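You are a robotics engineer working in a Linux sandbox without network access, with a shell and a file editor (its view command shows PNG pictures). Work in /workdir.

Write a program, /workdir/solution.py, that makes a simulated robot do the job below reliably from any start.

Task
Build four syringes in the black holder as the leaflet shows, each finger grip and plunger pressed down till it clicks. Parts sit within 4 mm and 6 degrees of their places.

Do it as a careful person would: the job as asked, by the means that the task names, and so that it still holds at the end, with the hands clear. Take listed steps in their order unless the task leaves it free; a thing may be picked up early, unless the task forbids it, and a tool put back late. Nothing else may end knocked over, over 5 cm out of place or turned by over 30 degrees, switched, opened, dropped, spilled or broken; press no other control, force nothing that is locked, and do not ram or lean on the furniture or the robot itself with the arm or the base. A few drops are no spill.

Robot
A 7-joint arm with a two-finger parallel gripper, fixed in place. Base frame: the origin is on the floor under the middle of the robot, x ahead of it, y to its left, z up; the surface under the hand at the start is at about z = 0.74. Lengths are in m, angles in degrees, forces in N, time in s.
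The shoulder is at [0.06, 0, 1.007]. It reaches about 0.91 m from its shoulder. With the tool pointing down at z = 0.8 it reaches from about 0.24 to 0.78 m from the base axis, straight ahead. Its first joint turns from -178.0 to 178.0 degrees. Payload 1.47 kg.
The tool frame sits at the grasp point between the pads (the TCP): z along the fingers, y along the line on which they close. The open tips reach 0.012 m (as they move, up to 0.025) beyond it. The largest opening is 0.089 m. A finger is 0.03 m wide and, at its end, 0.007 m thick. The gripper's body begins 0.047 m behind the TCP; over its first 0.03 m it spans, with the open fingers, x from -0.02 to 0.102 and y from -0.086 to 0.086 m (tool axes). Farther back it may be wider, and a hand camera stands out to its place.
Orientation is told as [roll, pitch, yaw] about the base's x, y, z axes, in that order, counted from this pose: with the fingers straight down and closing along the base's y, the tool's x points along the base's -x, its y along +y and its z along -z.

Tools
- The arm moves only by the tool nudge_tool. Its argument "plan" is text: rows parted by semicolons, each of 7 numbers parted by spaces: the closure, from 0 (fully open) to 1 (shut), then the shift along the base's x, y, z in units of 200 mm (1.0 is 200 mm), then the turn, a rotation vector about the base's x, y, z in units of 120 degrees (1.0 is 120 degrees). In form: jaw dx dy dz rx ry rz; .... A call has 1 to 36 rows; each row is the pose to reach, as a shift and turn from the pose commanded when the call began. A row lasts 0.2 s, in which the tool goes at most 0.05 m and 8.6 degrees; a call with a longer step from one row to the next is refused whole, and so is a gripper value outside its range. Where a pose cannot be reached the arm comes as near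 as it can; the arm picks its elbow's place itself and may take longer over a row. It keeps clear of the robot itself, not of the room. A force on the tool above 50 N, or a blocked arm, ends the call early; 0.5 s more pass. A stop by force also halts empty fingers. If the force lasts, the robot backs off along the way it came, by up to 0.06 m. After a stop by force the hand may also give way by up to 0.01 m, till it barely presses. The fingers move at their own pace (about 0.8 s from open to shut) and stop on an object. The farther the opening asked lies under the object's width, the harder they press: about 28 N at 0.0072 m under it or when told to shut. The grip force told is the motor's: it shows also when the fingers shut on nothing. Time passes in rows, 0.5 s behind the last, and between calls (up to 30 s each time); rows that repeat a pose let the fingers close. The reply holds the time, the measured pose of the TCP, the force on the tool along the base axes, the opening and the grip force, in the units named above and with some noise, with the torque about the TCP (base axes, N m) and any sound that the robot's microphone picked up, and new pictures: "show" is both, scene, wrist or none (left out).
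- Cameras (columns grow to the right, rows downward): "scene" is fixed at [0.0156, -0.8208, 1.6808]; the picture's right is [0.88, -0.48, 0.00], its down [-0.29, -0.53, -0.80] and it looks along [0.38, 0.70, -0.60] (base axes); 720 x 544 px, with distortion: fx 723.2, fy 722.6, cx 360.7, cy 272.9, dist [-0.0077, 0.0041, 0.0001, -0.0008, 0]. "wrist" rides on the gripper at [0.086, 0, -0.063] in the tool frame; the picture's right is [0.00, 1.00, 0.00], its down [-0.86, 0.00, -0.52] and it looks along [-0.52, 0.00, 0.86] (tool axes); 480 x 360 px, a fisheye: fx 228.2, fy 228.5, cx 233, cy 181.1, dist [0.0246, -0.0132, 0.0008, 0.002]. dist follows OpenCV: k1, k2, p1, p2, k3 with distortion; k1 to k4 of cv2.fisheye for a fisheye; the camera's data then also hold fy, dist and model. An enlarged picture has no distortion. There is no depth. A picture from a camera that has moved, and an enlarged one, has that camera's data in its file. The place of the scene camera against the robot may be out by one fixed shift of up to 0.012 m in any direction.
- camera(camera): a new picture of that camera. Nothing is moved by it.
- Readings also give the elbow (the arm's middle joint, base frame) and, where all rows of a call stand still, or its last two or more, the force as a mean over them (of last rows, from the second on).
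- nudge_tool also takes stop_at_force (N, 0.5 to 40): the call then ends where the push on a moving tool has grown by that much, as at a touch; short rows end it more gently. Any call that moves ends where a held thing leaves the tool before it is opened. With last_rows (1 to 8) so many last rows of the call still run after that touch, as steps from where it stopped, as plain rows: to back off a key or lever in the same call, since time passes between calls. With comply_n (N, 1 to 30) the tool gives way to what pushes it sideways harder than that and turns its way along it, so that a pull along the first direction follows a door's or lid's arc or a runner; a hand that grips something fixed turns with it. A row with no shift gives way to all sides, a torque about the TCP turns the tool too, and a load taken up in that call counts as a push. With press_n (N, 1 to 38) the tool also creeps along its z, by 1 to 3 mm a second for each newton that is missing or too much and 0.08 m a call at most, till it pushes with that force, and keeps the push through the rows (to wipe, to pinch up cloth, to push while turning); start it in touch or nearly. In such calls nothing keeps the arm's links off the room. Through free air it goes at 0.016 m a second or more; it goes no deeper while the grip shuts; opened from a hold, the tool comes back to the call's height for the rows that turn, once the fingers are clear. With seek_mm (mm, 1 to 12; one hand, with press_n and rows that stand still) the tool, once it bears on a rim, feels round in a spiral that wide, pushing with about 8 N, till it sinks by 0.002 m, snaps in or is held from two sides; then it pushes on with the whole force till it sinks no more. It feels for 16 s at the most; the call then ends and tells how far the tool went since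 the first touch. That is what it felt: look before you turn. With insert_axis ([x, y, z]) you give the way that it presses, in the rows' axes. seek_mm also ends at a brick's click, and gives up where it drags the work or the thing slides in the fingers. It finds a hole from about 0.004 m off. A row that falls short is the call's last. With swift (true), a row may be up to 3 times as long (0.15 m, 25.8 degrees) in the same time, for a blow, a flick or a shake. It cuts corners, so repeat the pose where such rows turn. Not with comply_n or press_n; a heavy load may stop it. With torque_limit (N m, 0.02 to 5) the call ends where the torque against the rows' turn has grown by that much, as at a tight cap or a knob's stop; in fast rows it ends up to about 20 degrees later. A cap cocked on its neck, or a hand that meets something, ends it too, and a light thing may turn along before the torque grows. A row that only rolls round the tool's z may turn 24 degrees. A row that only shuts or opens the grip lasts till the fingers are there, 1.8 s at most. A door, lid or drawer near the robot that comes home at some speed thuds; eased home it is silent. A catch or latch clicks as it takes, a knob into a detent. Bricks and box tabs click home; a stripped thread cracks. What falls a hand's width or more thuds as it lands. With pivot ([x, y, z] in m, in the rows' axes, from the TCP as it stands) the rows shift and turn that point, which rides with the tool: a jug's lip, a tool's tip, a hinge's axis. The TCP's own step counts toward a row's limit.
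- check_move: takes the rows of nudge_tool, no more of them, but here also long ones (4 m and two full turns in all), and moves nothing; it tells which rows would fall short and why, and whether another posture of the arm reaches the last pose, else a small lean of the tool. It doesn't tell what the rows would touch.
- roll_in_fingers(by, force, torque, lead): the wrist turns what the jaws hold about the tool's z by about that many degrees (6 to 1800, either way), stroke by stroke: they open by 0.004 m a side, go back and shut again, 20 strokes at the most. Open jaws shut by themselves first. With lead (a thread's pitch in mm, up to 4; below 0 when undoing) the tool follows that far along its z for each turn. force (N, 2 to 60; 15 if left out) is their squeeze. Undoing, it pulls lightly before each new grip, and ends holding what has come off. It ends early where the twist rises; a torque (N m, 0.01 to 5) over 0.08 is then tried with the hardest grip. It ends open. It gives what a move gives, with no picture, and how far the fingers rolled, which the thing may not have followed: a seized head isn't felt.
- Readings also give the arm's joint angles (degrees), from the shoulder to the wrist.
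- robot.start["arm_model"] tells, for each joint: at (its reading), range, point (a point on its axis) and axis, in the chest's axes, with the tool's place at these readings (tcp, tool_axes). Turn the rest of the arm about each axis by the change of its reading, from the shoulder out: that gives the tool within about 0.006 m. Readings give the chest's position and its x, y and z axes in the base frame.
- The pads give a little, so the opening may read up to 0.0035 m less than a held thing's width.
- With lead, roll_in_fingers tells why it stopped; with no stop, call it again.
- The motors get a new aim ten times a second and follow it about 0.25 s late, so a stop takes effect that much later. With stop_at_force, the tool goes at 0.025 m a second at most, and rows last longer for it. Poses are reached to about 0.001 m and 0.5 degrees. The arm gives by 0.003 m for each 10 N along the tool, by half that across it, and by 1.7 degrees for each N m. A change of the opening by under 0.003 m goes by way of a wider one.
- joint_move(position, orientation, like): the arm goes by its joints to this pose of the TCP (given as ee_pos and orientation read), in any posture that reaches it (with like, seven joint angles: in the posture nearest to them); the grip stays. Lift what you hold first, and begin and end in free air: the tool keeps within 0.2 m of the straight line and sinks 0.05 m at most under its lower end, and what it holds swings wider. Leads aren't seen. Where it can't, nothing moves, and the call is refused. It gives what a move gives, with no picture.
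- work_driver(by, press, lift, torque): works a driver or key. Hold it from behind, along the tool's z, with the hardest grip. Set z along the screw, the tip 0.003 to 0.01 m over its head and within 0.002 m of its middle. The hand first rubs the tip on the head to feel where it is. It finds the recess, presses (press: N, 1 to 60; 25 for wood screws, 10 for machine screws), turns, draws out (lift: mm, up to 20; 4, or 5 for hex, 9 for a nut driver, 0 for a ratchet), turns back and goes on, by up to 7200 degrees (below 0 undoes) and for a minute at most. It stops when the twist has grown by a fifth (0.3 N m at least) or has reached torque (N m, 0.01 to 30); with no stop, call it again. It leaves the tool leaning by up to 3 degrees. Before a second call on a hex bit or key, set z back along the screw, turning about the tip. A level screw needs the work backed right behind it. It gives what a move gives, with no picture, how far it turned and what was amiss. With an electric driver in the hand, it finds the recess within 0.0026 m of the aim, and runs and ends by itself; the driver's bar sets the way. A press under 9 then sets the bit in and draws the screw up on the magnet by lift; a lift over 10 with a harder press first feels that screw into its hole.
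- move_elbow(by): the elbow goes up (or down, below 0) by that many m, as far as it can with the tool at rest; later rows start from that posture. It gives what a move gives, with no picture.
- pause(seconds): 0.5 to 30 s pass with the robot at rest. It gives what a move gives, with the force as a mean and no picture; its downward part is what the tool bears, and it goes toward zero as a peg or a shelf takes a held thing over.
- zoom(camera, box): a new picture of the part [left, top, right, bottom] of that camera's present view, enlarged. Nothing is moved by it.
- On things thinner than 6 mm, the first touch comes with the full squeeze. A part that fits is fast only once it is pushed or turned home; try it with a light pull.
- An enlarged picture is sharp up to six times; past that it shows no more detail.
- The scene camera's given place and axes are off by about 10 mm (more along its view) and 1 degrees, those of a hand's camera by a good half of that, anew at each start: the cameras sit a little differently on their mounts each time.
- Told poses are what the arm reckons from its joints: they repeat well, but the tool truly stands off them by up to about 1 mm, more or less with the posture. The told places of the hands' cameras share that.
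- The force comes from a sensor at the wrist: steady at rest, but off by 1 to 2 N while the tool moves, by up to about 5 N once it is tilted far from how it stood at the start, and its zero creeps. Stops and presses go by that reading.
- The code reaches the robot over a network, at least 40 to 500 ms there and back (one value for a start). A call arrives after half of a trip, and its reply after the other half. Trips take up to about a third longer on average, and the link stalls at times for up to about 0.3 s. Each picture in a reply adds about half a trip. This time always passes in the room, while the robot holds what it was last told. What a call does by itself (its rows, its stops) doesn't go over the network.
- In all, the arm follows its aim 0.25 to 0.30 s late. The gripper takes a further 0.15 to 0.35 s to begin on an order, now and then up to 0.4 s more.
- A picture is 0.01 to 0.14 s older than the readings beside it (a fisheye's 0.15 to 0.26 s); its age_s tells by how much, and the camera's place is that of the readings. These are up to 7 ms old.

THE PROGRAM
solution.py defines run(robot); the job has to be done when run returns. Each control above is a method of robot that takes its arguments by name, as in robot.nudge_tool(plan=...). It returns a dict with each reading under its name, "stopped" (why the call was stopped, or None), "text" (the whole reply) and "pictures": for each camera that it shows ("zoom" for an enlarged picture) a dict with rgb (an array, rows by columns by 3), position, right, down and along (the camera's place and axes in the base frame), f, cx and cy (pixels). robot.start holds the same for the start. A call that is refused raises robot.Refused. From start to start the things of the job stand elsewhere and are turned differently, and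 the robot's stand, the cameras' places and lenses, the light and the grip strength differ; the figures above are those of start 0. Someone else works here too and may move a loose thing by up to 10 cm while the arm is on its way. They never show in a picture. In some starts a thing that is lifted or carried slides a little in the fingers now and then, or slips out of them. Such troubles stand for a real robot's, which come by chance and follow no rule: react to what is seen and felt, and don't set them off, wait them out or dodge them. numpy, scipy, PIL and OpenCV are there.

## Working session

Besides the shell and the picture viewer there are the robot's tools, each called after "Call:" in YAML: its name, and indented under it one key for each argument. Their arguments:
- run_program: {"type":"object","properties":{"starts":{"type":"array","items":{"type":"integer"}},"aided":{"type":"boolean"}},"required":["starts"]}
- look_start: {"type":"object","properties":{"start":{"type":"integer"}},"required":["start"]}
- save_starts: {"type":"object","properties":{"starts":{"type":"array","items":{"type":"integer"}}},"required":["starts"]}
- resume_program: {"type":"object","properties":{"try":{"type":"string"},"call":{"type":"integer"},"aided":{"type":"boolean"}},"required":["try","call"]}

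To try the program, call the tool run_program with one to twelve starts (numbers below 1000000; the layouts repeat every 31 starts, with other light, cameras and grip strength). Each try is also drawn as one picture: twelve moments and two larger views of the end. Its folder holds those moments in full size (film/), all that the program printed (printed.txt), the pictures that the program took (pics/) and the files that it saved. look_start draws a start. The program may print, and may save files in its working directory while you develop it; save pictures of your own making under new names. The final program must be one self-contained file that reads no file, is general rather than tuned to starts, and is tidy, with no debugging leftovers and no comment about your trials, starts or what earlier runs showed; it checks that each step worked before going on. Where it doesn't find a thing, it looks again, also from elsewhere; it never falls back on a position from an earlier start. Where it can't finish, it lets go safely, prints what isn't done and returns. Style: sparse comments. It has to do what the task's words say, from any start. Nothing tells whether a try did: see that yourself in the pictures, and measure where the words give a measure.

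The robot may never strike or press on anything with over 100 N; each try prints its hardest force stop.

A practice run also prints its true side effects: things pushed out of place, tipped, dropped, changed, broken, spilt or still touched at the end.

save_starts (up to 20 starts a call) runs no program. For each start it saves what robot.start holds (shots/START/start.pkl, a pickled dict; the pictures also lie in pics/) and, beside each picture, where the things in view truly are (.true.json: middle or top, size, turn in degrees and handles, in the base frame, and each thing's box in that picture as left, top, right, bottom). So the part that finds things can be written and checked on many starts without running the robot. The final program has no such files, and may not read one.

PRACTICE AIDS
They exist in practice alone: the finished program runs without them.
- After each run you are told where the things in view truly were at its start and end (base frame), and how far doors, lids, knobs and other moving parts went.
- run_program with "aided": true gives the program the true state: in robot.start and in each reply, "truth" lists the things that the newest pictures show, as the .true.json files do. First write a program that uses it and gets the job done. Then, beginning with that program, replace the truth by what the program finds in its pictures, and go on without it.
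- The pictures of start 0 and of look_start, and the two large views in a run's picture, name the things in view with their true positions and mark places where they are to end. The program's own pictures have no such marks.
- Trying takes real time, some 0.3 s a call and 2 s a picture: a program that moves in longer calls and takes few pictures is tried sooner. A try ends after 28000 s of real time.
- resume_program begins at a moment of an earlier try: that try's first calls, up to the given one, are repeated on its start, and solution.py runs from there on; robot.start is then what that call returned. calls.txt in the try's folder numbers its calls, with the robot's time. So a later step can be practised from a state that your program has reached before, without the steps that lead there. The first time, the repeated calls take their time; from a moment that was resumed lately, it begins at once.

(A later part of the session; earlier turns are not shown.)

```bash
cd /workdir && cat src/a_geometry.py src/d_arm.py src/e_move.py
```

```text
"""Builds four syringes in the holder: barrels, then finger grips, then plungers."""
import collections
import contextlib
import itertools
from functools import partial

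import cv2
import numpy as np
from scipy.spatial.transform import Rotation

RNG = np.random.default_rng(0)
X, Y, Z = np.eye(3)
DOWN = np.diag([-1.0, 1.0, -1.0])

# Sizes in metres. A barrel's or plunger's frame sits at its tip, z along it;
# a grip's in the middle of its underside, x along its wings; the holder's on the table.
TABLE, CEILING = 0.74, 0.16
SOCKETS = (-0.160, -0.095, 0.095, 0.160)
PLATE, SOCKET_TOP, SOCKET_R = 0.008, 0.064, 0.018
BARREL_LEN, BARREL_R, FLANGE_R = 0.107, 0.0113, 0.016
RINGS = 0.0315 + 0.00882 * np.arange(9) - 0.00025 * (np.arange(9) % 2)
GRIP_R, WING, GRIP_H, GRIP_SINK = 0.0195, 0.029, 0.010, 0.005
PLUNGER_LEN, DISC_R, PLUNGER_SEAT = 0.110, 0.0125, 0.027
MIDDLE, GRIP_MIDDLE = BARREL_LEN / 2 * Z, GRIP_H / 2 * Z
BARREL_PROFILE = np.array([(0.0, 0.003), (0.003, 0.005), (0.026, BARREL_R), (0.104, FLANGE_R), (BARREL_LEN, FLANGE_R)])
RACK_FLOOR = 0.012
LEAFLET_LEAN = np.array([0.458, 0.0, 0.889])
MAX_OPEN, MAX_LEAN, HOVER = 0.089, 1.1, 0.05
LENS = np.array([0.086, 0.0, -0.063])
MAX_STEPS, MAX_SETBACKS = 200, 40


class Trouble(Exception):
    """A step went wrong and has to be tried afresh."""


# ---------------------------------------------------------------- geometry

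def unit(v):
    v = np.asarray(v, float)
    return v / (np.linalg.norm(v, axis=-1, keepdims=True) + 1e-12)


def turn(vector):
    return Rotation.from_rotvec(vector).as_matrix()


def turn_of(matrix):
    return Rotation.from_matrix(matrix).as_rotvec()


def wrap(angle):
    return (angle + np.pi) % (2 * np.pi) - np.pi


def angle_between(a, b):
    return np.arccos(np.clip((unit(a) * unit(b)).sum(-1), -1, 1))


def frame(position=(0, 0, 0), axes=np.eye(3)):
    position, axes = np.asarray(position, float), np.asarray(axes, float)
    pose = np.zeros(np.broadcast_shapes(position.shape[:-1], axes.shape[:-2]) + (4, 4))
    pose[..., :3, :3], pose[..., :3, 3], pose[..., 3, 3] = axes, position, 1
    return pose


def axes_along(z):
    """Axes whose z is the given direction, reached by the shortest turn."""
    z = unit(z)
    side = np.cross(Z, z) + 1e-9 * X
    return turn(unit(side) * np.arctan2(np.linalg.norm(side, axis=-1), z[..., 2])[..., None])


def apply(pose, points):
    points = np.asarray(points, float)
    if points.ndim == 1:
        return pose[..., :3, :3] @ points + pose[..., :3, 3]
    return points @ np.swapaxes(pose[..., :3, :3], -1, -2) + pose[..., None, :3, 3]


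def shifted(pose, shift):
    return frame(pose[..., :3, 3] + shift, pose[..., :3, :3])


def twisted(pose, twist, pivot):
    """The pose shifted by twist[:3] and turned by twist[3:] about a point of its own."""
    axes = turn(twist[..., 3:6]) @ pose[..., :3, :3]
    return frame(apply(pose, pivot) + twist[..., :3] - axes @ pivot, axes)


def twist_between(start, goal):
    return np.append(goal[:3, 3] - start[:3, 3], turn_of(goal[:3, :3] @ start[:3, :3].T))


def backed(tool, distance):
    return tool @ frame(-distance * Z)


def heading(v):
    return np.arctan2(v[..., 1], v[..., 0])


def circle(radius, z, count=48):
    a = np.linspace(0, 2 * np.pi, count, endpoint=False)
    return np.column_stack([radius * np.cos(a), radius * np.sin(a), np.full(count, z)])


def revolved(profile, count=16):
    return np.vstack([circle(radius, level, count) for level, radius in profile])


def grid(*ticks):
    return np.stack(np.meshgrid(*ticks, indexing="ij"), -1).reshape(-1, len(ticks))


def box_points(low, high, spacing):
    """Points on the surface of a box."""
    points = grid(*[np.linspace(a, b, 1 + int(np.ceil(abs(b - a) / spacing))) for a, b in zip(low, high)])
    return points[(np.isclose(points, low) | np.isclose(points, high)).any(1)]


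class Solid:
    """A box (three half sizes) or a cylinder (radius, half height) to keep clear of."""

    def __init__(self, pose, middle, half, margin):
        self.inverse = np.linalg.inv(pose @ frame(middle))
        self.half, self.margin = np.array(half, float), margin

    def room(self, points):
        p = np.abs(self.inverse[:3, :3] @ points.T + self.inverse[:3, 3:])
        if len(self.half) == 2:
            p = np.array([np.hypot(p[0], p[1]), p[2]])
        p -= self.half[:, None]
        return np.linalg.norm(np.maximum(p, 0), axis=0) + np.minimum(p.max(0), 0) - self.margin


def room(solids, points):
    """The distance of each point from the nearest solid, up to 0.1 m."""
    flat = points.reshape(-1, 3)
    least, low, high = np.full(len(flat), 0.1), flat.min(0), flat.max(0)
    for solid in solids:
        if solid.room((low + high)[None] / 2)[0] < np.linalg.norm(high - low) / 2 + 0.1:
            least = np.minimum(least, solid.room(flat))
    return least.reshape(points.shape[:-1])


def finger_reach(width):
    """How far the fingertips stand out beyond the TCP; they swing on 55 mm links."""
    return np.sqrt(0.055 ** 2 - (0.0355 - (MAX_OPEN - width) / 2) ** 2) - 0.030


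def finger_blocks(width):
    y, z = width / 2, finger_reach(width)
    blocks = [((-0.016, y, z - 0.045), (0.016, y + 0.007, z)),
              ((-0.009, y + 0.007, z - 0.045), (0.009, y + 0.015, z - 0.016)),
              ((-0.015, y + 0.003, z - 0.062), (0.015, y + 0.024, z - 0.039)),
              ((-0.012, y + 0.015, z - 0.085), (0.012, y + 0.046, z - 0.052))]
    return blocks + [((a[0], -b[1], a[2]), (b[0], -a[1], b[2])) for a, b in blocks]


BODY_BLOCKS = [((-0.023, -0.052, -0.085), (0.023, 0.052, -0.047)),
               ((-0.033, -0.052, -0.130), (0.033, 0.052, -0.085)),
               ((-0.060, -0.030, -0.140), (-0.030, 0.030, -0.088)),
               ((0.070, -0.016, -0.092), (0.105, 0.016, -0.047)),
               ((0.030, -0.006, -0.115), (0.085, 0.006, -0.075)),
               ((-0.045, -0.045, -0.200), (0.045, 0.045, -0.130))]
BODY_POINTS = np.vstack([box_points(np.array(a) - 0.004, np.array(b) + 0.004, 0.02) for a, b in BODY_BLOCKS]
                        + [circle(r, z, 12) for r, z in ((0.06, -0.2), (0.075, -0.25), (0.06, -0.31))])


def hand_points(*widths):
    """Points on the hand, with the fingers at each of the given openings."""
    blocks = [block for width in widths for block in finger_blocks(width)]
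    return np.vstack([box_points(a, b, 0.011 if b[2] > 0 else 0.018) for a, b in blocks] + [BODY_POINTS])


# ---------------------------------------------------------------- the arm

def upright(yaw, tilt=0.0):
    """Tool axes: fingers down, the camera looking towards `yaw`; tilt raises the camera's side."""
    return turn(yaw * Z) @ turn(tilt * Y) @ DOWN


def lean_and_yaw(axes):
    lean = axes_along(-axes[..., 2])
    return turn_of(lean), heading((np.swapaxes(lean, -1, -2) @ axes @ DOWN)[..., 0])


class Kinematics:
    def __init__(self, start):
        model, chest = start["arm_model"], frame(start["chest position"], np.transpose(start["chest axes"]))
        self.rest, self.limits = np.radians(model["at"]), np.radians(model["range"])
        self.points, self.axes = apply(chest, model["point"]), unit(model["axis"]) @ chest[:3, :3].T
        self.tool = chest @ frame(model["tcp"], Rotation.from_matrix(np.transpose(model["tool_axes"])).as_matrix())
        self.shoulder = self.points[1]
        self.wrist = apply(np.linalg.inv(self.tool), self.points[6])
        self.span = np.linalg.norm(np.diff(self.points[[1, 3, 5]], axis=0), axis=1).sum() + 0.07

    def forward(self, joints):
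        chain = [frame()]
        for link in frame(self.points, turn(self.axes * (joints - self.rest)[:, None])) @ frame(-self.points):
            chain.append(chain[-1] @ link)
        before = np.array(chain[:-1])
        axes = (before[:, :3, :3] @ self.axes[..., None])[..., 0]
        points = (before[:, :3, :3] @ self.points[..., None])[..., 0] + before[:, :3, 3]
        return chain[-1] @ self.tool, points, axes

    def bearing(self, pose):
        return heading(pose[..., :3, 3] - self.shoulder)

    def roll(self, pose):
        """About what the last joint reads at this pose, up to whole turns."""
        return wrap(self.bearing(pose) - lean_and_yaw(pose[..., :3, :3])[1] - np.pi)

    def stretch(self, pose):
        """How far the arm is stretched at a pose; 1 is straight."""
        return np.linalg.norm(apply(pose, self.wrist - 0.097 * Z) - self.shoulder, axis=-1) / self.span

    def solve(self, pose):
        """Joint angles for a pose with the elbow up, or None."""
        if self.stretch(pose) > 0.995:
            return None
        joints = np.array([self.bearing(pose), 0.3, 0, 1.5, 0, 1.2, np.clip(self.roll(pose), -2.8, 2.8)])
        low, high = self.limits[:, 0] + 0.12, self.limits[:, 1] - 0.12
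        low[3] = 0.45
        for _ in range(40):
            tool, points, axes = self.forward(joints)
            error = np.append(pose[:3, 3] - tool[:3, 3], 0.3 * turn_of(pose[:3, :3] @ tool[:3, :3].T))
            if np.abs(error).max() < 5e-4:
                return joints
            slopes = np.vstack([np.cross(axes, tool[:3, 3] - points).T, 0.3 * axes.T])
            for _ in range(2):
                step = slopes.T @ np.linalg.solve(slopes @ slopes.T + 1e-4 * np.eye(6), error)
                slopes = slopes * ~(((joints <= low) & (step < 0)) | ((joints >= high) & (step > 0)))
            joints = np.clip(joints + step * min(1, 0.4 / np.abs(step).max(initial=1e-9)), low, high)
        return None

    def easy(self, pose):
        """Whether a pose is reached in the plain posture, with the wrist well off its limits."""
        joints = self.solve(pose)
        return joints is not None and abs(joints[2]) < 0.5 and joints[5] > 0 and abs(joints[6]) < 2.68


class Arm:
    def __init__(self, robot):
        self.robot, self.kinematics = robot, Kinematics(robot.start)
        self.reading, self.lens = robot.start, robot.start["pictures"]["wrist"]
        self.aim, self.opening = self.pose, min(robot.start["width"], MAX_OPEN)
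        self.mount = np.zeros(7)
        self.lens_pose = np.linalg.inv(self.pose) @ frame(self.lens["position"], self.view(self.lens).told_axes)
        self.clicks = 0

    @property
    def pose(self):
        turned = Rotation.from_euler("xyz", self.reading["orientation"], degrees=True).as_matrix()
        return frame(self.reading["ee_pos"], turned @ DOWN)

    @property
    def joints(self):
        return np.radians(self.reading["joint angles"])

    @property
    def width(self):
        return self.reading["width"]

    def note(self, reply):
        self.reading = reply
        self.clicks += "snap" in str(reply.get("heard"))

    def plan(self, poses):
        rows = np.column_stack([np.full(len(poses), np.clip(1 - self.opening / MAX_OPEN, 0, 1)),
                                (poses[:, :3, 3] - self.aim[:3, 3]) / 0.2,
                                np.degrees(turn_of(poses[:, :3, :3] @ self.aim[:3, :3].T)) / 120])
        return ";".join(" ".join(f"{value:.5f}" for value in row) for row in rows)

    def follow(self, corners, step=0.04, **options):
        """Moves through the poses; gives the reason if it was stopped on the way."""
        poses = between([self.aim, *corners, corners[-1]], step)[1:]
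        while len(poses):
            swing = np.linalg.norm(turn_of(poses[:36, :3, :3] @ self.aim[:3, :3].T), axis=1)
            count = np.argmax(np.append(swing > 2.9, True))
            rows, poses = poses[:count], poses[count:]
            self.note(self.robot.nudge_tool(plan=self.plan(rows), **options))
            off = np.linalg.norm(self.pose[:3, 3] - rows[-1, :3, 3])
            if self.reading["stopped"] or (off > 0.004 and np.linalg.norm(self.reading["wrist_force"]) < 3):
                self.aim = self.pose
                return self.reading["stopped"] or "fell short"
            self.aim = rows[-1]
        return None

    def go(self, corners, **options):
        stopped = self.follow(corners, **options)
        if stopped:
            raise Trouble(stopped)

    def seek(self):
        """Presses down lightly and feels round till what is held sinks in."""
        rows = self.plan(np.array([self.aim] * 3))
        self.note(self.robot.nudge_tool(plan=rows, press_n=8, seek_mm=3, insert_axis=[0, 0, -1]))
        self.aim = self.pose

    def set_opening(self, width):
        if abs(width - self.opening) > 1e-4:
            self.opening = width
            self.note(self.robot.nudge_tool(plan=self.plan(np.array([self.aim] * 3))))

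    def rest(self):
        self.note(self.robot.pause(seconds=0.5))
        self.aim = twisted(self.aim, 0.4 * twist_between(self.aim, self.pose), 0 * Z)

    def swing_to(self, pose, joints):
        angles = Rotation.from_matrix(pose[:3, :3] @ DOWN).as_euler("xyz", degrees=True)
        try:
            self.note(self.robot.joint_move(position=pose[:3, 3].tolist(), orientation=angles.tolist(),
                                            like=np.degrees(joints).tolist()))
        except self.robot.Refused:
            return False
        arrived = not self.reading["stopped"] and np.linalg.norm(self.pose[:3, 3] - pose[:3, 3]) < 0.004
        self.aim = pose if arrived else self.pose
        return arrived

    def view(self, picture):
        return View(picture, self.mount, self.pose, self.width)

    def picture(self):
        return self.view(self.robot.camera(camera="wrist")["pictures"]["wrist"])

    def blank(self):
        """The present view without taking a picture, to aim an enlarged one."""
        pose = self.pose @ self.lens_pose
        return self.view(dict(self.lens, position=pose[:3, 3], right=pose[:3, 0], down=pose[:3, 1], along=pose[:3, 2]))

    def enlarge(self, middle, half):
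        size = np.array(self.lens["rgb"].shape[1::-1])
        half = min(half, size[1] / 2)
        middle = np.clip(middle, half, size - half)
        box = np.round([*(middle - half), *(middle + half)]).astype(int).tolist()
        return self.view(self.robot.zoom(camera="wrist", box=box)["pictures"]["zoom"])

    def close_up(self, points, border=0.008):
        view = self.blank()
        pixels = view.project(points)
        extra = border * view.focal[0] / np.linalg.norm(points.mean(0) - view.eye)
        return self.enlarge((pixels.min(0) + pixels.max(0)) / 2, max(40, np.ptp(pixels, axis=0).max() / 2 + extra))

    def panorama(self, points, tile=120):
        """The plain picture, and a sharp one of the part of it that holds the points."""
        whole = self.picture()
        pixels = whole.project(points)
        pixels = pixels[whole.sees(pixels)]
        if not len(pixels):
            return whole, whole
        low, span = pixels.min(0), np.ptp(pixels, axis=0) + 1
        counts = np.ceil(span / tile)
        low = low - (counts * tile - span) / 2
        cells, shares = np.unique((pixels - low) // tile, axis=0, return_counts=True)
        cells = cells[shares >= min(shares.max(), 0.02 * len(pixels))]
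        return whole, stitched(whole, [self.enlarge(low + (cell + 0.5) * tile, tile / 2 + 1) for cell in cells], 4)


# ---------------------------------------------------------------- getting about

def viewpoint(target, azimuth, slant, height, tilt=0.0):
    """The tool pose from which the camera sees a target `height` below it, `slant` off the vertical."""
    axes = upright(azimuth, tilt)
    eye = target + height * (Z - np.tan(slant) * turn(azimuth * Z) @ X)
    return frame(eye - axes @ LENS, axes)


def between(corners, spacing):
    """Poses along straight moves from corner to corner."""
    poses = [corners[0]]
    for start, goal in zip(corners, corners[1:]):
        twist = twist_between(start, goal)
        count = int(max(np.linalg.norm(twist[:3]) / spacing, np.linalg.norm(twist[3:]) / 0.14)) + 1
        poses += [twisted(start, twist * (i + 1) / count, 0 * Z) for i in range(count)]
    return np.array(poses)


class Mover(Arm):
    """Moves the hand up out of the parts, across above them and down again."""

    def __init__(self, robot):
        super().__init__(robot)
        self.table = TABLE
        self.solids = []
        self.load = np.zeros((0, 3))

    def body(self):
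        return np.vstack([hand_points(self.width), self.load])

    def raised(self, pose, body, extra=0.0):
        return shifted(pose, max(0, self.table + CEILING + extra - apply(pose, body)[:, 2].min()) * Z)

    def drawn_in(self, pose, pull):
        out = (pose[:3, 3] - self.kinematics.shoulder) * (1, 1, 0)
        return shifted(pose, -unit(out) * np.clip(np.linalg.norm(out) - 0.33, 0, pull))

    def space(self, poses, body):
        return room(self.solids, apply(poses, body)).min(-1)

    def possible(self, pose, body):
        return self.space(pose, body) > 0 and self.kinematics.solve(pose) is not None

    def options(self, tools, costs, body):
        """Indices of the tool poses that are free and within reach, the most comfortable first."""
        lean, roll = angle_between(tools[:, :3, 2], -Z), np.abs(self.kinematics.roll(tools))
        lowest, stretch = (tools[:, 2, :3] @ body.T).min(1) + tools[:, 2, 3], self.kinematics.stretch(tools)
        kept = np.flatnonzero((lean < MAX_LEAN) & (roll < 2.85) & (lowest > self.table + 0.0012) & (stretch < 0.995))
        if not len(kept):
            return
        space = np.concatenate([self.space(tools[some], body) for some in np.array_split(kept, len(kept) // 60 + 1)])
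        costs = costs + lean ** 2 + 2 * np.maximum(roll - 2.3, 0) + 30 * np.maximum(stretch - 0.95, 0)
        costs = costs[kept] + 1.5 * np.maximum(1 - space / 0.02, 0)
        for i in kept[space > 0][np.argsort(costs[space > 0])][:120]:
            if self.kinematics.solve(tools[i]) is not None:
                yield i

    def way_up(self, pose, body):
        """Corners that lead from a pose to above the parts, or None."""
        top, least = self.raised(pose, body), min(0.004, self.space(pose, body)) - 0.001
        for lift, pull in itertools.product((0.03, 0.005), (0, 0.02, 0.04, 0.07, 0.11)):
            corners = [pose, shifted(pose, min(lift, top[2, 3] - pose[2, 3]) * Z), self.drawn_in(top, pull)]
            if (self.kinematics.stretch(corners[-1]) < max(0.975, self.kinematics.stretch(pose) + 0.001)
                    and self.space(between(corners, 0.015), body).min() > least
                    and all(self.kinematics.solve(corner) is not None for corner in corners[1:])):
                return corners
        return None

    def crossing(self, ends, rolls, body):
        """Poses between two ends that keep the last joint off its limit."""
        shoulder, states = self.kinematics.shoulder, []
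        for pose, near in zip(ends, rolls):
            states.append([np.linalg.norm((pose[:3, 3] - shoulder)[:2]), self.kinematics.bearing(pose), pose[2, 3],
                           near + wrap(self.kinematics.roll(pose) - near), *lean_and_yaw(pose[:3, :3])[0]])
        change = np.abs(np.diff(states, axis=0)[0])
        count = int(max(np.linalg.norm(change[:3] * (1, 0.7, 1)) / 0.04, (change[1] + change[3:].sum()) / 0.13)) + 2
        return [self.raised(frame((shoulder[0] + r * np.cos(bearing), shoulder[1] + r * np.sin(bearing), z),
                                  turn(lean) @ upright(bearing - roll - np.pi)), body)
                for r, bearing, z, roll, *lean in np.linspace(*states, count)]

    def cross(self, goal):
        """Rises and goes over to a pose above the parts; tells whether the arm got there."""
        body = self.body()
        up = self.way_up(self.aim, body) or [self.aim, self.raised(self.aim, body)]
        rolls = self.joints[6], self.kinematics.solve(goal)[6]
        for pull, extra in ((0, 0), (0.04, 0.02), (0.1, 0.04), (0.2, 0.08), (0.3, 0.14)):
            across = self.crossing([self.drawn_in(self.raised(end, body, extra), pull) for end in (up[-1], goal)],
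                                   rolls, body)
            if all(self.possible(pose, body) for pose in across[1:-1:2]):
                break
        stopped = self.follow(up[1:] + across + [goal])
        if stopped and "short" not in stopped:
            raise Trouble(stopped)
        return not stopped

    def unwind(self):
        """Brings the arm to its plain posture, high above the table."""
        bearing = self.kinematics.bearing(self.pose)
        home = frame(self.kinematics.shoulder * (1, 1, 0) + 0.42 * turn(bearing * Z) @ X + (self.table + 0.33) * Z,
                     upright(bearing - np.clip(self.joints[6], -2.2, 2.2) - np.pi))
        self.cross(home)
        if self.pose[2, 3] > self.table + 0.28:
            self.swing_to(home, self.kinematics.solve(home))

    def travel(self, goal):
        down = self.way_up(goal, self.body())
        if down is None:
            raise Trouble("there is no free way")
        if not self.cross(down[-1]) or np.abs(self.joints[[0, 2, 4]]).max() > 2.0:
            self.unwind()
            if not self.cross(down[-1]):
                raise Trouble("the arm fell short")
        if np.abs(down[-1] - goal).max() > 1e-4:
            self.go(down[-2::-1], step=0.02)
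        self.rest()
```

```bash
cd /workdir && cat src/f_parts.py src/g_bench.py
```

```text
# ---------------------------------------------------------------- the parts

Hold = collections.namedtuple("Hold", "pose width gape")


def pinches(width, levels, swings, pads, spins):
    """Poses of a part in the tool's frame, and their costs.

    The pads touch it at a level of its axis, which is swung about their line of closing;
    `pads` lists where on them they do so, as side, depth and cost.
    """
    poses, costs = [], []
    for level, swing, (side, depth, cost) in itertools.product(levels, np.radians(swings), pads):
        pinch = frame((side, 0, finger_reach(width) - depth), turn(swing * Y) @ DOWN) @ frame(-level * Z)
        poses.append(pinch @ frame(axes=turn(np.outer(spins, Z))))
        costs.append(np.full(len(spins), cost + swing ** 2 + 20 * abs(level - levels[0])))
    return width, np.concatenate(poses), np.concatenate(costs)


class Part:
    """A part and where it was last seen.

    Each kind tells how it is found, measured and held, how high it sits in the holder (`seat`),
    how far above that it is just clear (`entry`), how far below that it is caught (`play`) and
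    how far above that it is measured (`rise`). A fit under `faint` is none; over `plain` it is the best.
    Held within `swing` of the tool's axis it can be seated; else it is put down, `spot` from the shoulder
    and from at most `fall` above the table.
    """
    faint, plain = 0.6, 0.9

    def __init__(self, pose):
        self.pose, self.failed = pose, []
        self.sure = self.clicked = False
        self.corrections = 0

    @property
    def middle(self):
        return apply(self.pose, self.pivot)

    @property
    def points(self):
        return apply(self.pose, self.hull)

    def gap(self, other):
        return np.linalg.norm(self.middle - other.middle)

    def near(self, places):
        return np.linalg.norm((places - self.middle)[:, :2], axis=1) < 0.035

    def seatable(self, hold):
        return angle_between(hold.pose[:3, 2], -Z) < self.swing

    def fit(self, views, table=None, guesses=()):
        """Measures the part anew, from other guesses too if need be; tells whether it is there."""
        finds = [self.refined(views, self.pose, table)]
        if finds[0][1] < self.plain:
            finds += [self.refined(views, pose, table) for pose in (*guesses, *self.nearby(views, table))]
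        pose, quality = max(finds, key=lambda find: find[1])
        if quality > self.faint:
            self.move_to(pose)
        return quality > self.faint

    def orient(self, views):
        """Settles which side is up, where the outline leaves that open."""

    def fit_seated(self, view, table, seat):
        """Measures the part on its way into a seat or in it; tells whether it is there."""
        before = self.pose
        if self.fit([view], table, [shifted(seat, z * Z) for z in np.arange(0, self.entry, 0.012)]):
            off = self.middle - apply(seat, self.pivot)
            if np.linalg.norm(off[:2]) < 0.012 and -0.006 < off[2] < self.entry + 0.006:
                return True
        self.pose = before
        return False


class Rod(Part):
    """A long part; it is pinched by the rim of its head, or by its body to be laid elsewhere."""
    pivot, spins = MIDDLE, np.radians(np.arange(0, 360, 15))
    swing, spot, fall = MAX_LEAN, 0.38, 0

    def solids(self):
        return [Solid(self.pose, self.length / 2 * Z, (self.radius, self.length / 2), 0.004),
                Solid(self.pose, (self.length - 0.002) * Z, (self.head, 0.002), 0.004)]

    def holds(self):
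        spins = self.spins - heading(self.pose[2, :2])
        pads = [(0, 0.013, 0)] + [(side * x, depth, cost) for side in (-1, 1)
                                  for x, depth, cost in ((0.005, 0.009, 0.4), (0.009, 0.006, 0.9))]
        yield pinches(2 * self.head, [self.length - 0.0015], (-90, -15, 0, 15, 30, 45, 60, 90), pads, spins)
        yield pinches(2 * self.radius, (0.06, 0.045, 0.075, 0.033, 0.085), (-90, -75, 75, 90), [(0, 0.007, 0)], spins)

    def ups(self, hold):
        """Its own directions that can point up when it is put down from a hold, and their costs."""
        towards = unit(-hold.pose[2, :3] * (1, 1, 0) + 1e-6 * X)
        return (Z, 0), (unit(towards + (self.head - self.radius) / 0.085 * Z), 0)

    def move_to(self, pose):
        """Takes a new pose, but not its spin, which means nothing."""
        axes = self.pose[:3, :3]
        self.pose = frame(pose[:3, 3], axes @ axes_along(axes.T @ pose[:3, 2]))


class Barrel(Rod):
    name, length, radius, head, looks = "barrel", BARREL_LEN, BARREL_R, FLANGE_R, 2
    seat, entry, play, rise = PLATE, SOCKET_TOP - PLATE, 0.01, 0.04
    hull, signal = revolved(BARREL_PROFILE), "lines"
    faint, plain = 0.42, 0.7

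    @staticmethod
    def find(views, sharp, table, wanted):
        finds = [find for view in sharp for find in find_barrels([view], table, wanted)]
        return distinct(finds, MIDDLE, 0.018, 0.15)

    def nearby(self, views, table):
        return [] if table is None else [pose for pose, _ in find_barrels(views, table, self.near, 40000, 10)]

    @staticmethod
    def refined(views, pose, table):
        return settle_barrel(views, pose, table, 4)

    def fit_seated(self, view, table, seat):
        pose, score = seated_barrel(view, seat)
        if score > 0.3:
            self.move_to(pose)
        return score > 0.3


class Plunger(Rod):
    name, length, radius, head, looks = "plunger", PLUNGER_LEN, 0.008, DISC_R, 1
    seat, entry, play, rise = PLATE + PLUNGER_SEAT, BARREL_LEN + GRIP_H - GRIP_SINK - PLUNGER_SEAT, 0.008, 0.04
    hull, signal = PLUNGER_HULL, "blue"

    @staticmethod
    def find(views, sharp, table, wanted):
        return find_plungers(views, table, wanted)

    def nearby(self, views, table):
        poses = [self.pose]
        if self.stands(table):
            poses = [frame((*self.pose[:2, 3], table + level)) for level in (RACK_FLOOR, 0)]
        return [climb(plunger_score(views), pose, self.freedom(table) * 0.7, MIDDLE, 6, 100)[0] for pose in poses]

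    def stands(self, table):
        return table is not None and self.pose[2, 2] > 0.98

    def freedom(self, table):
        rise, lean = (0.002, 0.005) if self.stands(table) else (0.006, 0.12)
        return np.array((0.006, 0.006, rise, lean, lean, 0.5))

    def refined(self, views, pose, table):
        shape = PLUNGER_HEAD if self.stands(table) else PLUNGER_SHAPE
        return max((fit_outline(views, shape, pose @ frame(axes=turn(spin * Z)), self.freedom(table))
                    for spin in (0, 0.5, 1)), key=lambda fit: fit[1])


class Grip(Part):
    """One that lies upside down is stood on its edge, taken from the other side and laid flat."""
    name, pivot, spins = "finger grip", GRIP_MIDDLE, np.radians((90, 270))
    seat, entry, play, rise = PLATE + BARREL_LEN - GRIP_SINK, GRIP_SINK, 0.0025, 0.07
    swing, spot, fall = 0.58, 0.48, 0.012
    hull, signal = GRIP_HULL, "orange"
    over = frame(GRIP_H * Z, turn(np.pi * X))

    @property
    def looks(self):
        return 1 if abs(self.pose[2, 2]) > 0.95 else 2

    def solids(self):
        return [Solid(self.pose, self.pivot, (GRIP_R, GRIP_H / 2), 0.003),
                Solid(self.pose, self.pivot, (WING, 0.008, GRIP_H / 2), 0.003)]

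    def holds(self):
        pads = [(0, 0.0034, 0)] + [(side * 0.008, depth, cost) for side in (-1, 1)
                                   for depth, cost in ((0.0014, 0.5), (0, 0.9))]
        corner = [(0.011, 0.001, 0)]
        if self.pose[2, 2] > 0.7:
            grasps = [((-28, -14, 0, 14, 28), pads)]
        elif self.pose[2, 2] > -0.7:
            grasps = [((-60,), [(-0.008, 0.004, 0)]), ((34,), corner), ((-90, 90), [(0, 0.007, 0)])]
        else:
            grasps = [((-146,), corner), ((180,), pads)]
        for swings, pads in grasps:
            for width, spins in ((2 * GRIP_R, (0, 16, 32, 148, 164)), (2 * WING, (90,))):
                _, poses, costs = pinches(width, [GRIP_H / 2], swings, pads, np.radians([*spins, *np.add(spins, 180)]))
                yield width, poses, costs + 10 * (self.pose[2, 2] < -0.7) * np.abs(poses[:, 1, 0] * poses[:, 1, 1])

    def ups(self, hold):
        return (Z, 0), (X, 4), (-X, 4), (Y, 6), (-Y, 6), (-Z, 12)

    def move_to(self, pose):
        """Takes a new pose, but not which side is which: the outline does not tell."""
        self.pose = pose if pose[:3, 2] @ self.pose[:3, 2] > 0 else pose @ self.over

    def orient(self, views):
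        """The top is plain; the underside shows the edge of the recess for the flange."""
        view = max(views, key=lambda view: abs(unit(view.eye - self.middle) @ self.pose[:3, 2]))
        facing = unit(view.eye - self.middle) @ self.pose[:3, 2]
        if abs(facing) > 0.2:
            pose = self.pose if facing > 0 else self.pose @ self.over
            face = np.array([apply(pose, circle(radius, GRIP_H)) for radius in np.linspace(0.0135, 0.018, 8)])
            recessed = np.median(np.ptp(view.read("pale", view.project(face)), axis=0)) > 0.2
            self.pose = pose @ self.over if recessed else pose

    @staticmethod
    def find(views, sharp, table, wanted):
        return find_grips(views, table, wanted)

    def nearby(self, views, table):
        finds = [climb(grip_score(views), self.pose, (0.004, 0.004, 0.002, 0.05, 0.05, 0.4), self.pivot, 8, 100)]
        return [pose for pose, _ in finds + ([] if table is None else find_grips(views, table, self.near, 5))]

    @staticmethod
    def refined(views, pose, table):
        pose, share = fit_outline(views, GRIP_SHAPE, pose, np.array((0.006,) * 3 + (0.1, 0.1, 0.2)))
        middle = apply(pose, GRIP_MIDDLE)
        if table is not None and abs(pose[2, 2]) > 0.996 and middle[2] < table + GRIP_H / 2 + 0.003:
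            level = axes_along(pose[:3, 2] * np.sign(pose[2, 2])).T @ pose[:3, :3]
            pose = frame((*middle[:2], table + GRIP_H / 2), level) @ frame(-GRIP_MIDDLE)
        return pose, share


KINDS = Barrel, Grip, Plunger


# ---------------------------------------------------------------- knowing the bench

# The last joint's angle, the pair of sockets, the slant, height and tilt of each look at the holder.
HOLDER_LOOKS = [(-135, 1, 35, 0.22, 0), (-90, 1, 45, 0.2, -20), (-45, 1, 10, 0.22, 15), (0, 1, 15, 0.22, 0),
                (45, -1, 25, 0.3, 0), (90, -1, 5, 0.24, 25), (135, -1, 35, 0.22, 0)]
# The camera's place and direction in the holder's frame, and whether a sharp picture is taken there.
STATIONS = [(-0.15, -0.02, -70, False), (-0.1, 0.42, -50, True), (-0.05, -0.1, 72, True),
            (-0.15, 0.16, 65, False), (-0.12, -0.36, 35, False)]


class Bench:
    """Finds the holder, the parts and what stands in the way."""

    def __init__(self, robot):
        self.arm = Mover(robot)
        self.holder = None
        self.fixtures = {}
        self.loose, self.lost = [], []
        self.built = {y: [] for y in SOCKETS}
        self.surveys = 0

    def seat_of(self, kind, socket, spin=np.pi / 2):
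        return self.holder @ frame((0, socket, kind.seat), turn(spin * Z))

    def mind(self, but=(), more=()):
        """Has the arm keep clear of everything but the given parts, and of some more solids."""
        parts = self.loose + [part for stack in self.built.values() for part in stack]
        self.arm.solids = [solid for solids in (*self.fixtures.values(), more) for solid in solids]
        self.arm.solids += [solid for part in parts if part not in but for solid in part.solids()]

    def loose_of(self, kind):
        return [part for part in self.loose if isinstance(part, kind)]

    def missing(self, kind):
        return sum(len(stack) <= KINDS.index(kind) for stack in self.built.values())

    def spot_holder(self):
        arm, views = self.arm, [self.arm.view(self.arm.lens)]
        for look in ((0.6, -1.0), (-0.5, 1.0), (-1.1, 0.4), (0, 1.3), (0, -1.3), (1.2, -0.3)):
            bearing, yaw = look + RNG.uniform(-0.15, 0.15, 2)
            arm.travel(frame(arm.kinematics.shoulder + turn(bearing * Z) @ (0.33, 0, 0.08), upright(yaw)))
            views.append(arm.picture())
            if len(views) > 2:
                holder, score = find_holder(views[-4:], arm.table)
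                if score > 0.32 - 0.02 * len(views):
                    return holder
        raise Trouble("the holder is not in sight")

    def calibrate(self):
        """Measures the holder and, by it, how the camera sits on the hand."""
        arm, holder, views = self.arm, self.spot_holder(), []
        walls = [Solid(holder, (0.57, 0, 0.5), (0.1, 1, 0.5), 0.01), Solid(holder, (0, 0.78, 0.5), (1, 0.1, 0.5), 0.01)]
        self.fixtures = dict(walls=walls, leaflet=[Solid(holder, (0.34, 0, 0.14), (0.17, 0.32, 0.14), 0)])
        self.mind()
        if abs(arm.joints[2]) > 0.4:
            arm.unwind()
        sign = 1 if arm.joints[6] < 0 else -1
        for roll, side, slant, height, tilt in HOLDER_LOOKS:
            pair = HOLDER_SHAPE[2:] if sign * side > 0 else HOLDER_SHAPE[:2]
            points = apply(holder, np.vstack([points for points, _ in pair]))
            azimuth = heading(points.mean(0) - arm.kinematics.shoulder) - sign * np.radians(roll) - np.pi
            pose = viewpoint(points.mean(0), azimuth, np.radians(slant), height, np.radians(tilt))
            pose = arm.raised(pose, arm.body())
            if arm.possible(pose, arm.body()):
                arm.travel(pose)
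                views.append(arm.close_up(points, 0.02))
        if len(views) < 3:
            raise Trouble("the holder is out of reach")
        holder, share = fit_outline(views, HOLDER_SHAPE, holder, np.array([0.03, 0.03, 0.002, 0.002, 0.002, 0.1]),
                                    (0.03, 0.012, 0.003, 0.003, 0.0015, 0.001, 0.001), [0.006] * 3 + [0.01] * 4)
        if share < 0.6:
            arm.mount[:] = 0
            raise Trouble("the holder does not look as it should")
        self.holder, arm.table = frame(holder[:3, 3], turn(heading(holder[:3, 0]) * Z)), holder[2, 3]
        self.fixtures["holder"] = [Solid(self.holder, PLATE / 2 * Z, (0.036, 0.187, PLATE / 2), 0.001)] + [
            Solid(self.holder, (0, y, SOCKET_TOP / 2), (SOCKET_R, SOCKET_TOP / 2), 0.002) for y in SOCKETS]

    def note_furniture(self, views):
        for pose, _ in find_leaflet(views, self.holder):
            board = pose @ frame(axes=axes_along(LEAFLET_LEAN))
            self.fixtures["leaflet"] = [Solid(board, (0.1, 0, 0.15), (0.1, 0.21, 0.15), 0.006)]
        for pose, _ in find_stand(views, self.holder):
            self.fixtures["stand"] = [Solid(pose, 0.004 * Z, (0.034, 0.106, 0.004), 0.003),
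                                      Solid(pose, 0.0275 * Z, (0.022, 0.099, 0.0275), 0.003)]
        self.fixtures["cases"] = [Solid(pose, 0.043 * Z, (0.07, 0.125, 0.043), 0.015)
                                  for pose, _ in find_cases(views, self.holder)]

    def note_parts(self, kind, views, sharp, wanted):
        """Adds what looks like parts of a kind; they are checked from close by before use."""
        self.loose = [part for part in self.loose if part.sure or not isinstance(part, kind)]
        for view, part in itertools.product(views + sharp, self.placed(kind)):
            view.erase(kind.signal, apply(part.pose, part.hull * (1.15, 1.15, 1)))
        finds = [kind(pose) for pose, _ in kind.find(views, sharp, self.arm.table, wanted)]
        self.loose += [part for part in finds if not self.known(part)][:self.missing(kind) + 4]
        if kind is Plunger and "rack" not in self.fixtures:
            feet = [(*part.middle[:2], self.arm.table) for part in self.loose_of(kind)[:4] if part.pose[2, 2] > 0.98]
            self.fixtures["rack"] = [Solid(frame(foot), 0.0155 * Z, (0.043, 0.0155), 0.002) for foot in feet]

    def placed(self, kind):
        """The parts of a kind whose places are settled."""
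        built = [part for stack in self.built.values() for part in stack if isinstance(part, kind)]
        return built + [part for part in self.loose_of(kind) if part.sure]

    def known(self, part):
        return any(other is not part and part.gap(other) < 0.018 for other in self.placed(type(part)))

    def on_table(self, places):
        x, y, _ = apply(np.linalg.inv(self.holder), places).T
        in_front = self.fixtures["leaflet"][0].room(places) > -0.03
        in_reach = np.linalg.norm((places - self.arm.kinematics.shoulder)[:, :2], axis=1) < 0.93
        return (x > -0.38) & (x < 0.42) & (y > -0.55) & (y < 0.66) & in_front & in_reach

    def look_from(self, pose):
        self.mind()
        self.arm.travel(pose)
        self.arm.set_opening(MAX_OPEN)

    def survey(self, kinds):
        """Looks over the whole table, from other places each time."""
        arm, body, views, sharp = self.arm, hand_points(self.arm.width, MAX_OPEN), [], []
        wide = min(self.surveys, 1)
        region = apply(self.holder, grid(np.arange(-0.2 - 0.15 * wide, 0.26 + 0.1 * wide, 0.03),
                                         np.arange(-0.2 - 0.3 * wide, 0.54 + 0.1 * wide, 0.03), (0, 0.1)))
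        self.mind()
        for x, y, azimuth, enlarged in STATIONS[::1 if arm.joints[6] < 0 else -1]:
            x, y, azimuth = (x, y, azimuth) + wide * RNG.uniform(-1, 1, 3) * (0.08, 0.1, 25)
            pose = viewpoint(apply(self.holder, (x, y, 0)), heading(self.holder[:3, 0]) + np.radians(azimuth), 0, 0.38)
            poses = [arm.drawn_in(pose, pull) for pull in np.arange(0, 0.21, 0.04)]
            pose = next((pose for pose in poses if arm.possible(pose, body)), None)
            if pose is None:
                continue
            self.look_from(pose)
            if Barrel in kinds and (enlarged or wide):
                whole, fine = arm.panorama(region)
                sharp.append(fine)
            else:
                whole = arm.picture()
            views.append(whole)
        if not views:
            raise Trouble("the table cannot be looked over")
        self.surveys += 1
        self.note_furniture(views)
        for kind in kinds:
            self.note_parts(kind, views, sharp, self.on_table)

    def go_and_see(self, part, before=(), height=0.2, ignore=()):
        """Takes the camera to where it has a free view of a part, unlike the views before."""
        arm, body, target = self.arm, hand_points(self.arm.width, MAX_OPEN), part.middle
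        self.mind([part, *ignore])
        tools = np.array([arm.raised(viewpoint(target, azimuth, slant, height), body)
                          for azimuth in np.radians(np.arange(0, 360, 24) + RNG.uniform(0, 24))
                          for slant in np.radians((32, 42, 54))])
        eyes, ends = apply(tools, LENS), part.points[::8, None]
        sights = ends + np.linspace(0.15, 0.7, 8)[:, None] * (eyes[:, None, None] - ends)
        costs = 3 * (room(arm.solids, sights).min(2) < -0.002).mean(1) + 3 * np.linalg.norm(eyes - target, axis=1)
        costs += 0.1 * np.abs(arm.kinematics.roll(tools) - arm.joints[6])
        if isinstance(part, Rod):
            costs += 10 * np.maximum(np.abs(unit(eyes - target) @ part.pose[:3, 2]) - 0.78, 0)
        for view in before:
            costs += 3 * np.maximum(0.8 - angle_between(eyes - target, view.eye - target), 0)
        best = next(arm.options(tools, costs, body), None)
        if best is None:
            raise Trouble(f"a {part.name} cannot be seen from close by")
        self.look_from(tools[best])

    def inspect(self, part):
        """Makes sure of a part, or forgets it."""
        views = []
        try:
            while len(views) <= part.looks:
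                self.go_and_see(part, views)
                views.append(self.arm.close_up(part.points, 0.02))
                if len(views) >= part.looks and part.fit(views, self.arm.table):
                    part.orient(views)
                    part.sure = not self.known(part)
                    break
        finally:
            if not part.sure:
                self.loose.remove(part)
                self.lost += [part] * bool(part.failed)

    def confirm(self, socket):
        """Looks from where the hand is whether a socket's topmost part is there; gives the picture."""
        stack = self.built[socket]
        seat = self.seat_of(type(stack[-1]), socket)
        top = apply(seat, stack[-1].hull)
        points = np.vstack([top, stack[-1].points, apply(self.seat_of(Grip, socket), Grip.hull)])
        view = self.arm.close_up(points[points[:, 2] > self.arm.table + 0.08], 0.012)
        stack[-1].sure = all(part.fit_seated(view, self.arm.table, self.seat_of(type(part), socket))
                             for part in stack[:0:-1] or stack)
        return view

    def check(self, socket):
        """Makes sure of a socket's topmost part, or counts it as lost."""
        stack, views = self.built[socket], []
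        while not stack[-1].sure and len(views) < 3:
            self.go_and_see(Grip(self.seat_of(Grip, socket)), views, 0.17, stack)
            views.append(self.confirm(socket))
        if not stack[-1].sure:
            self.lost.append(stack.pop())
            for part in stack:
                part.sure = False
            raise Trouble(f"a {self.lost[-1].name} is not in its place")

    def look_around(self, lost):
        """Searches near the place where a part was last."""
        def near(places):
            return self.on_table(places) & (np.linalg.norm((places - lost.middle)[:, :2], axis=1) < 0.2)
        spot = Grip(frame((*lost.middle[:2], self.arm.table)))
        region = spot.middle + grid(*[np.linspace(-0.13, 0.13, 9)] * 2, (0, 0.1))
        views, sharp = [], []
        while len(views) < 2:
            self.go_and_see(spot, views, 0.3)
            whole, fine = self.arm.panorama(region, 100)
            views.append(whole)
            sharp.append(fine)
        self.note_parts(type(lost), sharp, sharp, near)
```

```bash
cd /workdir && cat dev52.py mapload.py dev50.py; ls maps
```

```text
# the planner alone on random layouts: python3 dev52.py first last
exec(open('/workdir/mapload.py').read())
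import os
MAPS=sorted(glob.glob('/workdir/maps/m*.pkl'))
POOL={k:[apply(np.linalg.inv(b.holder),p.middle)[:2] for b in map(load,MAPS) for p in b.loose_of(k)[:4]] for k in (Barrel,Grip)}
def layout(seed):
    rng=np.random.default_rng(seed); b=load(MAPS[rng.integers(len(MAPS))]); b.loose=b.loose_of(Plunger)[:4]
    for kind in (Barrel,)*4+(Grip,)*4:
        lying=rng.uniform()<0.2
        while True:
            c=apply(b.holder,(*(POOL[kind][rng.integers(len(POOL[kind]))]+rng.normal(0,0.03,2)),0)); a=rng.uniform(0,2*np.pi)
            if kind is Grip: P=frame(c,turn(a*Z))
            elif lying: P=frame(c+0.0125*Z,axes_along((np.cos(a),np.sin(a),0.047)))@frame(-MIDDLE)
            else: P=frame(c)
            p=kind(P); p.sure=True; b.mind()
            if room(b.arm.solids,p.points).min()>0 and np.linalg.norm(p.middle-b.arm.kinematics.shoulder)<0.91: break
        b.loose.append(p)
    return b
def play(b,log):
    def pick(part,hold): b.loose.remove(part); b.carry(part,hold)
    b.pick=pick; b.gather=lambda kind:None
    for p in b.loose: p.sure=True
    for _ in range(60):
        kind=next((k for k in KINDS if b.missing(k)),None)
        if kind is None: return True
        try: b.take(kind)
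        except Trouble:
            H=np.linalg.inv(b.holder)
            log.append('STUCK %s '%kind.name+' '.join('%s r%.2f t%.0f'%(apply(H,p.middle)[:2].round(2),np.linalg.norm((p.middle-b.arm.kinematics.shoulder)[:2]),90-90*p.pose[2,2]) for p in b.loose_of(kind))); return False
        part,hold=b.held,b.hold
        plan=type(part) is kind and part.seatable(hold) and b.plan_seat(part,hold)
        if plan: part.pose=plan[1]; b.built[plan[0]].append(part)
        else:
            pl=[]
            for pose in itertools.islice(b.free_places(part,hold),25):
                pl.append(pose)
                if not b.open_sockets(type(part)) or b.handy(type(part)(pose)): pl=[pose]; break
            if not pl: log.append('NOROOM '+part.name); return False
            q=type(part)(pl[0]); q.sure=True; q.failed.append(pl[0]@np.linalg.inv(hold.pose)); b.loose.append(q); log.append(part.name[0]+('' if type(part) is kind else '!'))
        b.carry(None,None)
    log.append('LOOP'); return False
if __name__=='__main__':
    seeds=range(int(sys.argv[1]),int(sys.argv[2])) if len(sys.argv)==3 else [int(a) for a in sys.argv[2:]]; ok=0; aside=0; t=time.time()
    for seed in seeds:
        b=layout(seed); log=[]; r=play(b,log); ok+=r; aside+=len(log)-(not r)
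        if not r or len(log)>3: print(seed,r,' '.join(log),flush=True)
    print(ok,'of',len(seeds),'asides',aside,'%.0fs'%(time.time()-t))
import pickle,glob,sys,time
for f in sorted(glob.glob('/workdir/src/*.py')): exec(compile(open(f).read(), f, 'exec'))
KIND={k.name:k for k in KINDS}
class R: pass
def load(path):
    d=pickle.load(open(path,'rb')); r=R(); r.start=d['start']; b=Builder(r); b.holder=d['holder']; b.arm.table=d['table']; b.surveys=1
    b.fixtures={k:[Solid(p,0*Z,h,m) for p,h,m in v] for k,v in d['fixtures'].items()}
    def mk(n,p,s=True):
        q=KIND[n](p); q.sure=s; return q
    b.loose=[mk(*x) for x in d['loose']]; b.built={y:[mk(*x) for x in v] for y,v in d['built'].items()}
    return b
def plot(b,path='v/a.png',centre=None,scale=1500,extra=()):
    c=b.holder[:2,3] if centre is None else np.array(centre)
    n=700; g=grid(np.arange(n),np.arange(n)); b.mind(); im=np.full((n*n,3),255,np.uint8)
    for z,col in ((0.1,(200,200,255)),(0.04,(150,200,150)),(0.005,(90,90,90))):
        P=np.column_stack([c[0]-(g[:,0]-n/2)/scale,c[1]-(g[:,1]-n/2)/scale,np.full(len(g),b.arm.table+z)])
        r=room(b.arm.solids,P); im[(r<0)&(r>-0.003)]=col
    im=im.reshape(n,n,3)
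    for P,col in extra:
        for p in P: cv2.circle(im,(int(n/2-(p[1]-c[1])*scale),int(n/2-(p[0]-c[0])*scale)),1,col,-1)
    cv2.imwrite(path,im)
exec(open('/workdir/mapload.py').read())
b=load('/workdir/runs/024_start21/stuck.pkl'); k=b.arm.kinematics
p=max(b.loose_of(Barrel),key=lambda p:p.middle[0])
def wristdist(T):
    P=apply(T,k.wrist-0.097*Z)-k.shoulder; z=T[...,:3,2]; al=(P*z).sum(-1); pe=np.sqrt((P*P).sum(-1)-al**2)
    return np.hypot(al,pe-0.076)
b.mind([p])
for s in b.arm.solids: s.margin=0.0
rng=np.random.default_rng(0)
HANDS={w:hand_points(w+0.004) for w in (0.009,0.0226,0.032)}
def evalu(P,w,x):
    level,sw,spin,side,dep=x.T
    poses=frame(np.column_stack([side,0*side,finger_reach(w)-dep]),turn(np.radians(sw)[:,None]*Y)@DOWN)@frame(-level[:,None]*Z)@frame(axes=turn(spin[:,None]*Z))
    tools=P@np.linalg.inv(poses); hand=HANDS[w]
    low=(tools[:,2,:3]@hand.T).min(1)+tools[:,2,3]-b.arm.table; wd=0.6485-wristdist(tools)
    v=np.minimum(low+0.001,wd); sp=np.full(len(v),-1.0); idx=np.argsort(-v)[:120]
    sp[idx]=b.arm.space(tools[idx],hand)
    return np.minimum(v,sp),low,wd,sp,tools
def best(P,verbose=False):
    out=[]
    for w,l0,l1 in ((0.009,0.002,0.012),(0.0226,0.027,0.1),(0.032,0.1055,0.1056)):
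        lo=np.array([l0,-170,-1,-.013,0.001]); hi=np.array([l1,170,7,.013,0.012])
        x=rng.uniform(lo,hi,(6000,5)); v=evalu(P,w,x)[0]; E=x[np.argsort(-v)[:20]]
        for it in range(10):
            x=np.vstack([E,np.clip(np.repeat(E,20,0)+rng.normal(size=(400,5))*(0.01,10,0.15,0.004,0.002)*0.8**it,lo,hi)]); r=evalu(P,w,x); o=np.argsort(-r[0]); E=x[o[:20]]
        i=o[0]; out.append(r[0][i])
        if verbose: print(w,'v %.1f low %.1f wd %.1f sp %.1f'%tuple(1000*r[j][i] for j in range(4)),x[i].round(3),'z',r[4][i,:3,2].round(2),'x',r[4][i,:3,0].round(2),'q7 %.0f'%np.degrees(k.roll(r[4][i])))
    return out
if __name__=='__main__':
    best(p.pose,True)
    apex=apply(p.pose,-0.18*Z)
    for d in (0.01,0.02,0.03):
        R=frame(apex,turn(-d/0.233*Z))@frame(-apex); P=R@p.pose; print('rolled',d,apply(P,MIDDLE).round(3),'room',room(b.arm.solids,apply(P,p.hull)).min().round(3)); best(P,True)
m0.pkl
m10.pkl
m11.pkl
m13.pkl
m14.pkl
m2.pkl
m21.pkl
m4.pkl
m5.pkl
m6.pkl
m7.pkl
m8.pkl
m9.pkl
```

Call:
look_start:
  start: 21

```text
clock: 0.0
ee_pos: [0.459, -0.1186, 1.0387]
orientation: [0.0, 0.0, 0.1]
wrist_force: [0.0, 0.0, 0.0]
torque: [0.0, 0.0, 0.0]
width: 0.0888
grasp_force: 0.1
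joint angles: [-41.3, -13.2, 22.2, 117.9, 5.1, 74.5, 158.9]
elbow: [0.058, 0.028, 1.3031]
chest position: [-0.0, 0.0, 1.0069]
chest axes: [[1.0, 0.0004, 0.0], [-0.0004, 1.0, 0.0], [0.0, 0.0, 1.0]]
pictures: runs/025_start21/pics/000_scene.png, runs/025_start21/pics/000_wrist.png
```

```bash
cd /workdir && ls runs/022_start21 runs/023* runs/024* | head -60; cat runs/022_start21/printed.txt | head -60
```

```text
runs/022_start21:
calls.txt
film
film.png
pics
printed.txt
solution.py

runs/023_start21:
pics

runs/024_start21:
calls.log
calls.txt
film
film.png
map0.pkl
map1.pkl
map2.pkl
pics
printed.txt
solution.py
stuck.pkl
views.pkl
Setback: a barrel cannot be seen from close by.
Setback: no barrel can be reached.
Setback: no barrel can be reached.
Setback: no barrel can be reached.
Setback: no barrel can be reached.
Setback: a barrel cannot be seen from close by.
Setback: a barrel cannot be seen from close by.
Setback: a barrel cannot be seen from close by.
Setback: a barrel cannot be seen from close by.
Setback: a barrel cannot be seen from close by.
Setback: a barrel cannot be seen from close by.
Setback: a barrel cannot be seen from close by.
Setback: no barrel can be reached.
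Setback: no barrel can be reached.
Setback: a barrel cannot be seen from close by.
Setback: no barrel can be reached.
Setback: no barrel can be reached.
Setback: a barrel cannot be seen from close by.
Setback: a barrel cannot be seen from close by.
Setback: no barrel can be reached.
Setback: a barrel cannot be seen from close by.
Setback: a barrel cannot be seen from close by.
Setback: a barrel cannot be seen from close by.
Setback: a barrel cannot be seen from close by.
Setback: a barrel cannot be seen from close by.
Setback: no barrel can be reached.
Setback: a barrel cannot be seen from close by.
Setback: a barrel cannot be seen from close by.
Setback: a barrel cannot be seen from close by.
Setback: a barrel cannot be seen from close by.
Setback: a barrel cannot be seen from close by.
Setback: a barrel cannot be seen from close by.
Setback: a barrel cannot be seen from close by.
Setback: no barrel can be reached.
Setback: a barrel cannot be seen from close by.
Setback: no barrel can be reached.
Setback: no barrel can be reached.
Setback: a barrel cannot be seen from close by.
Setback: no barrel can be reached.
Setback: no barrel can be reached.
Setback: no barrel can be reached.
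Not done: 2 x barrel not fitted; 4 x finger grip not fitted; 4 x plunger not fitted.
```

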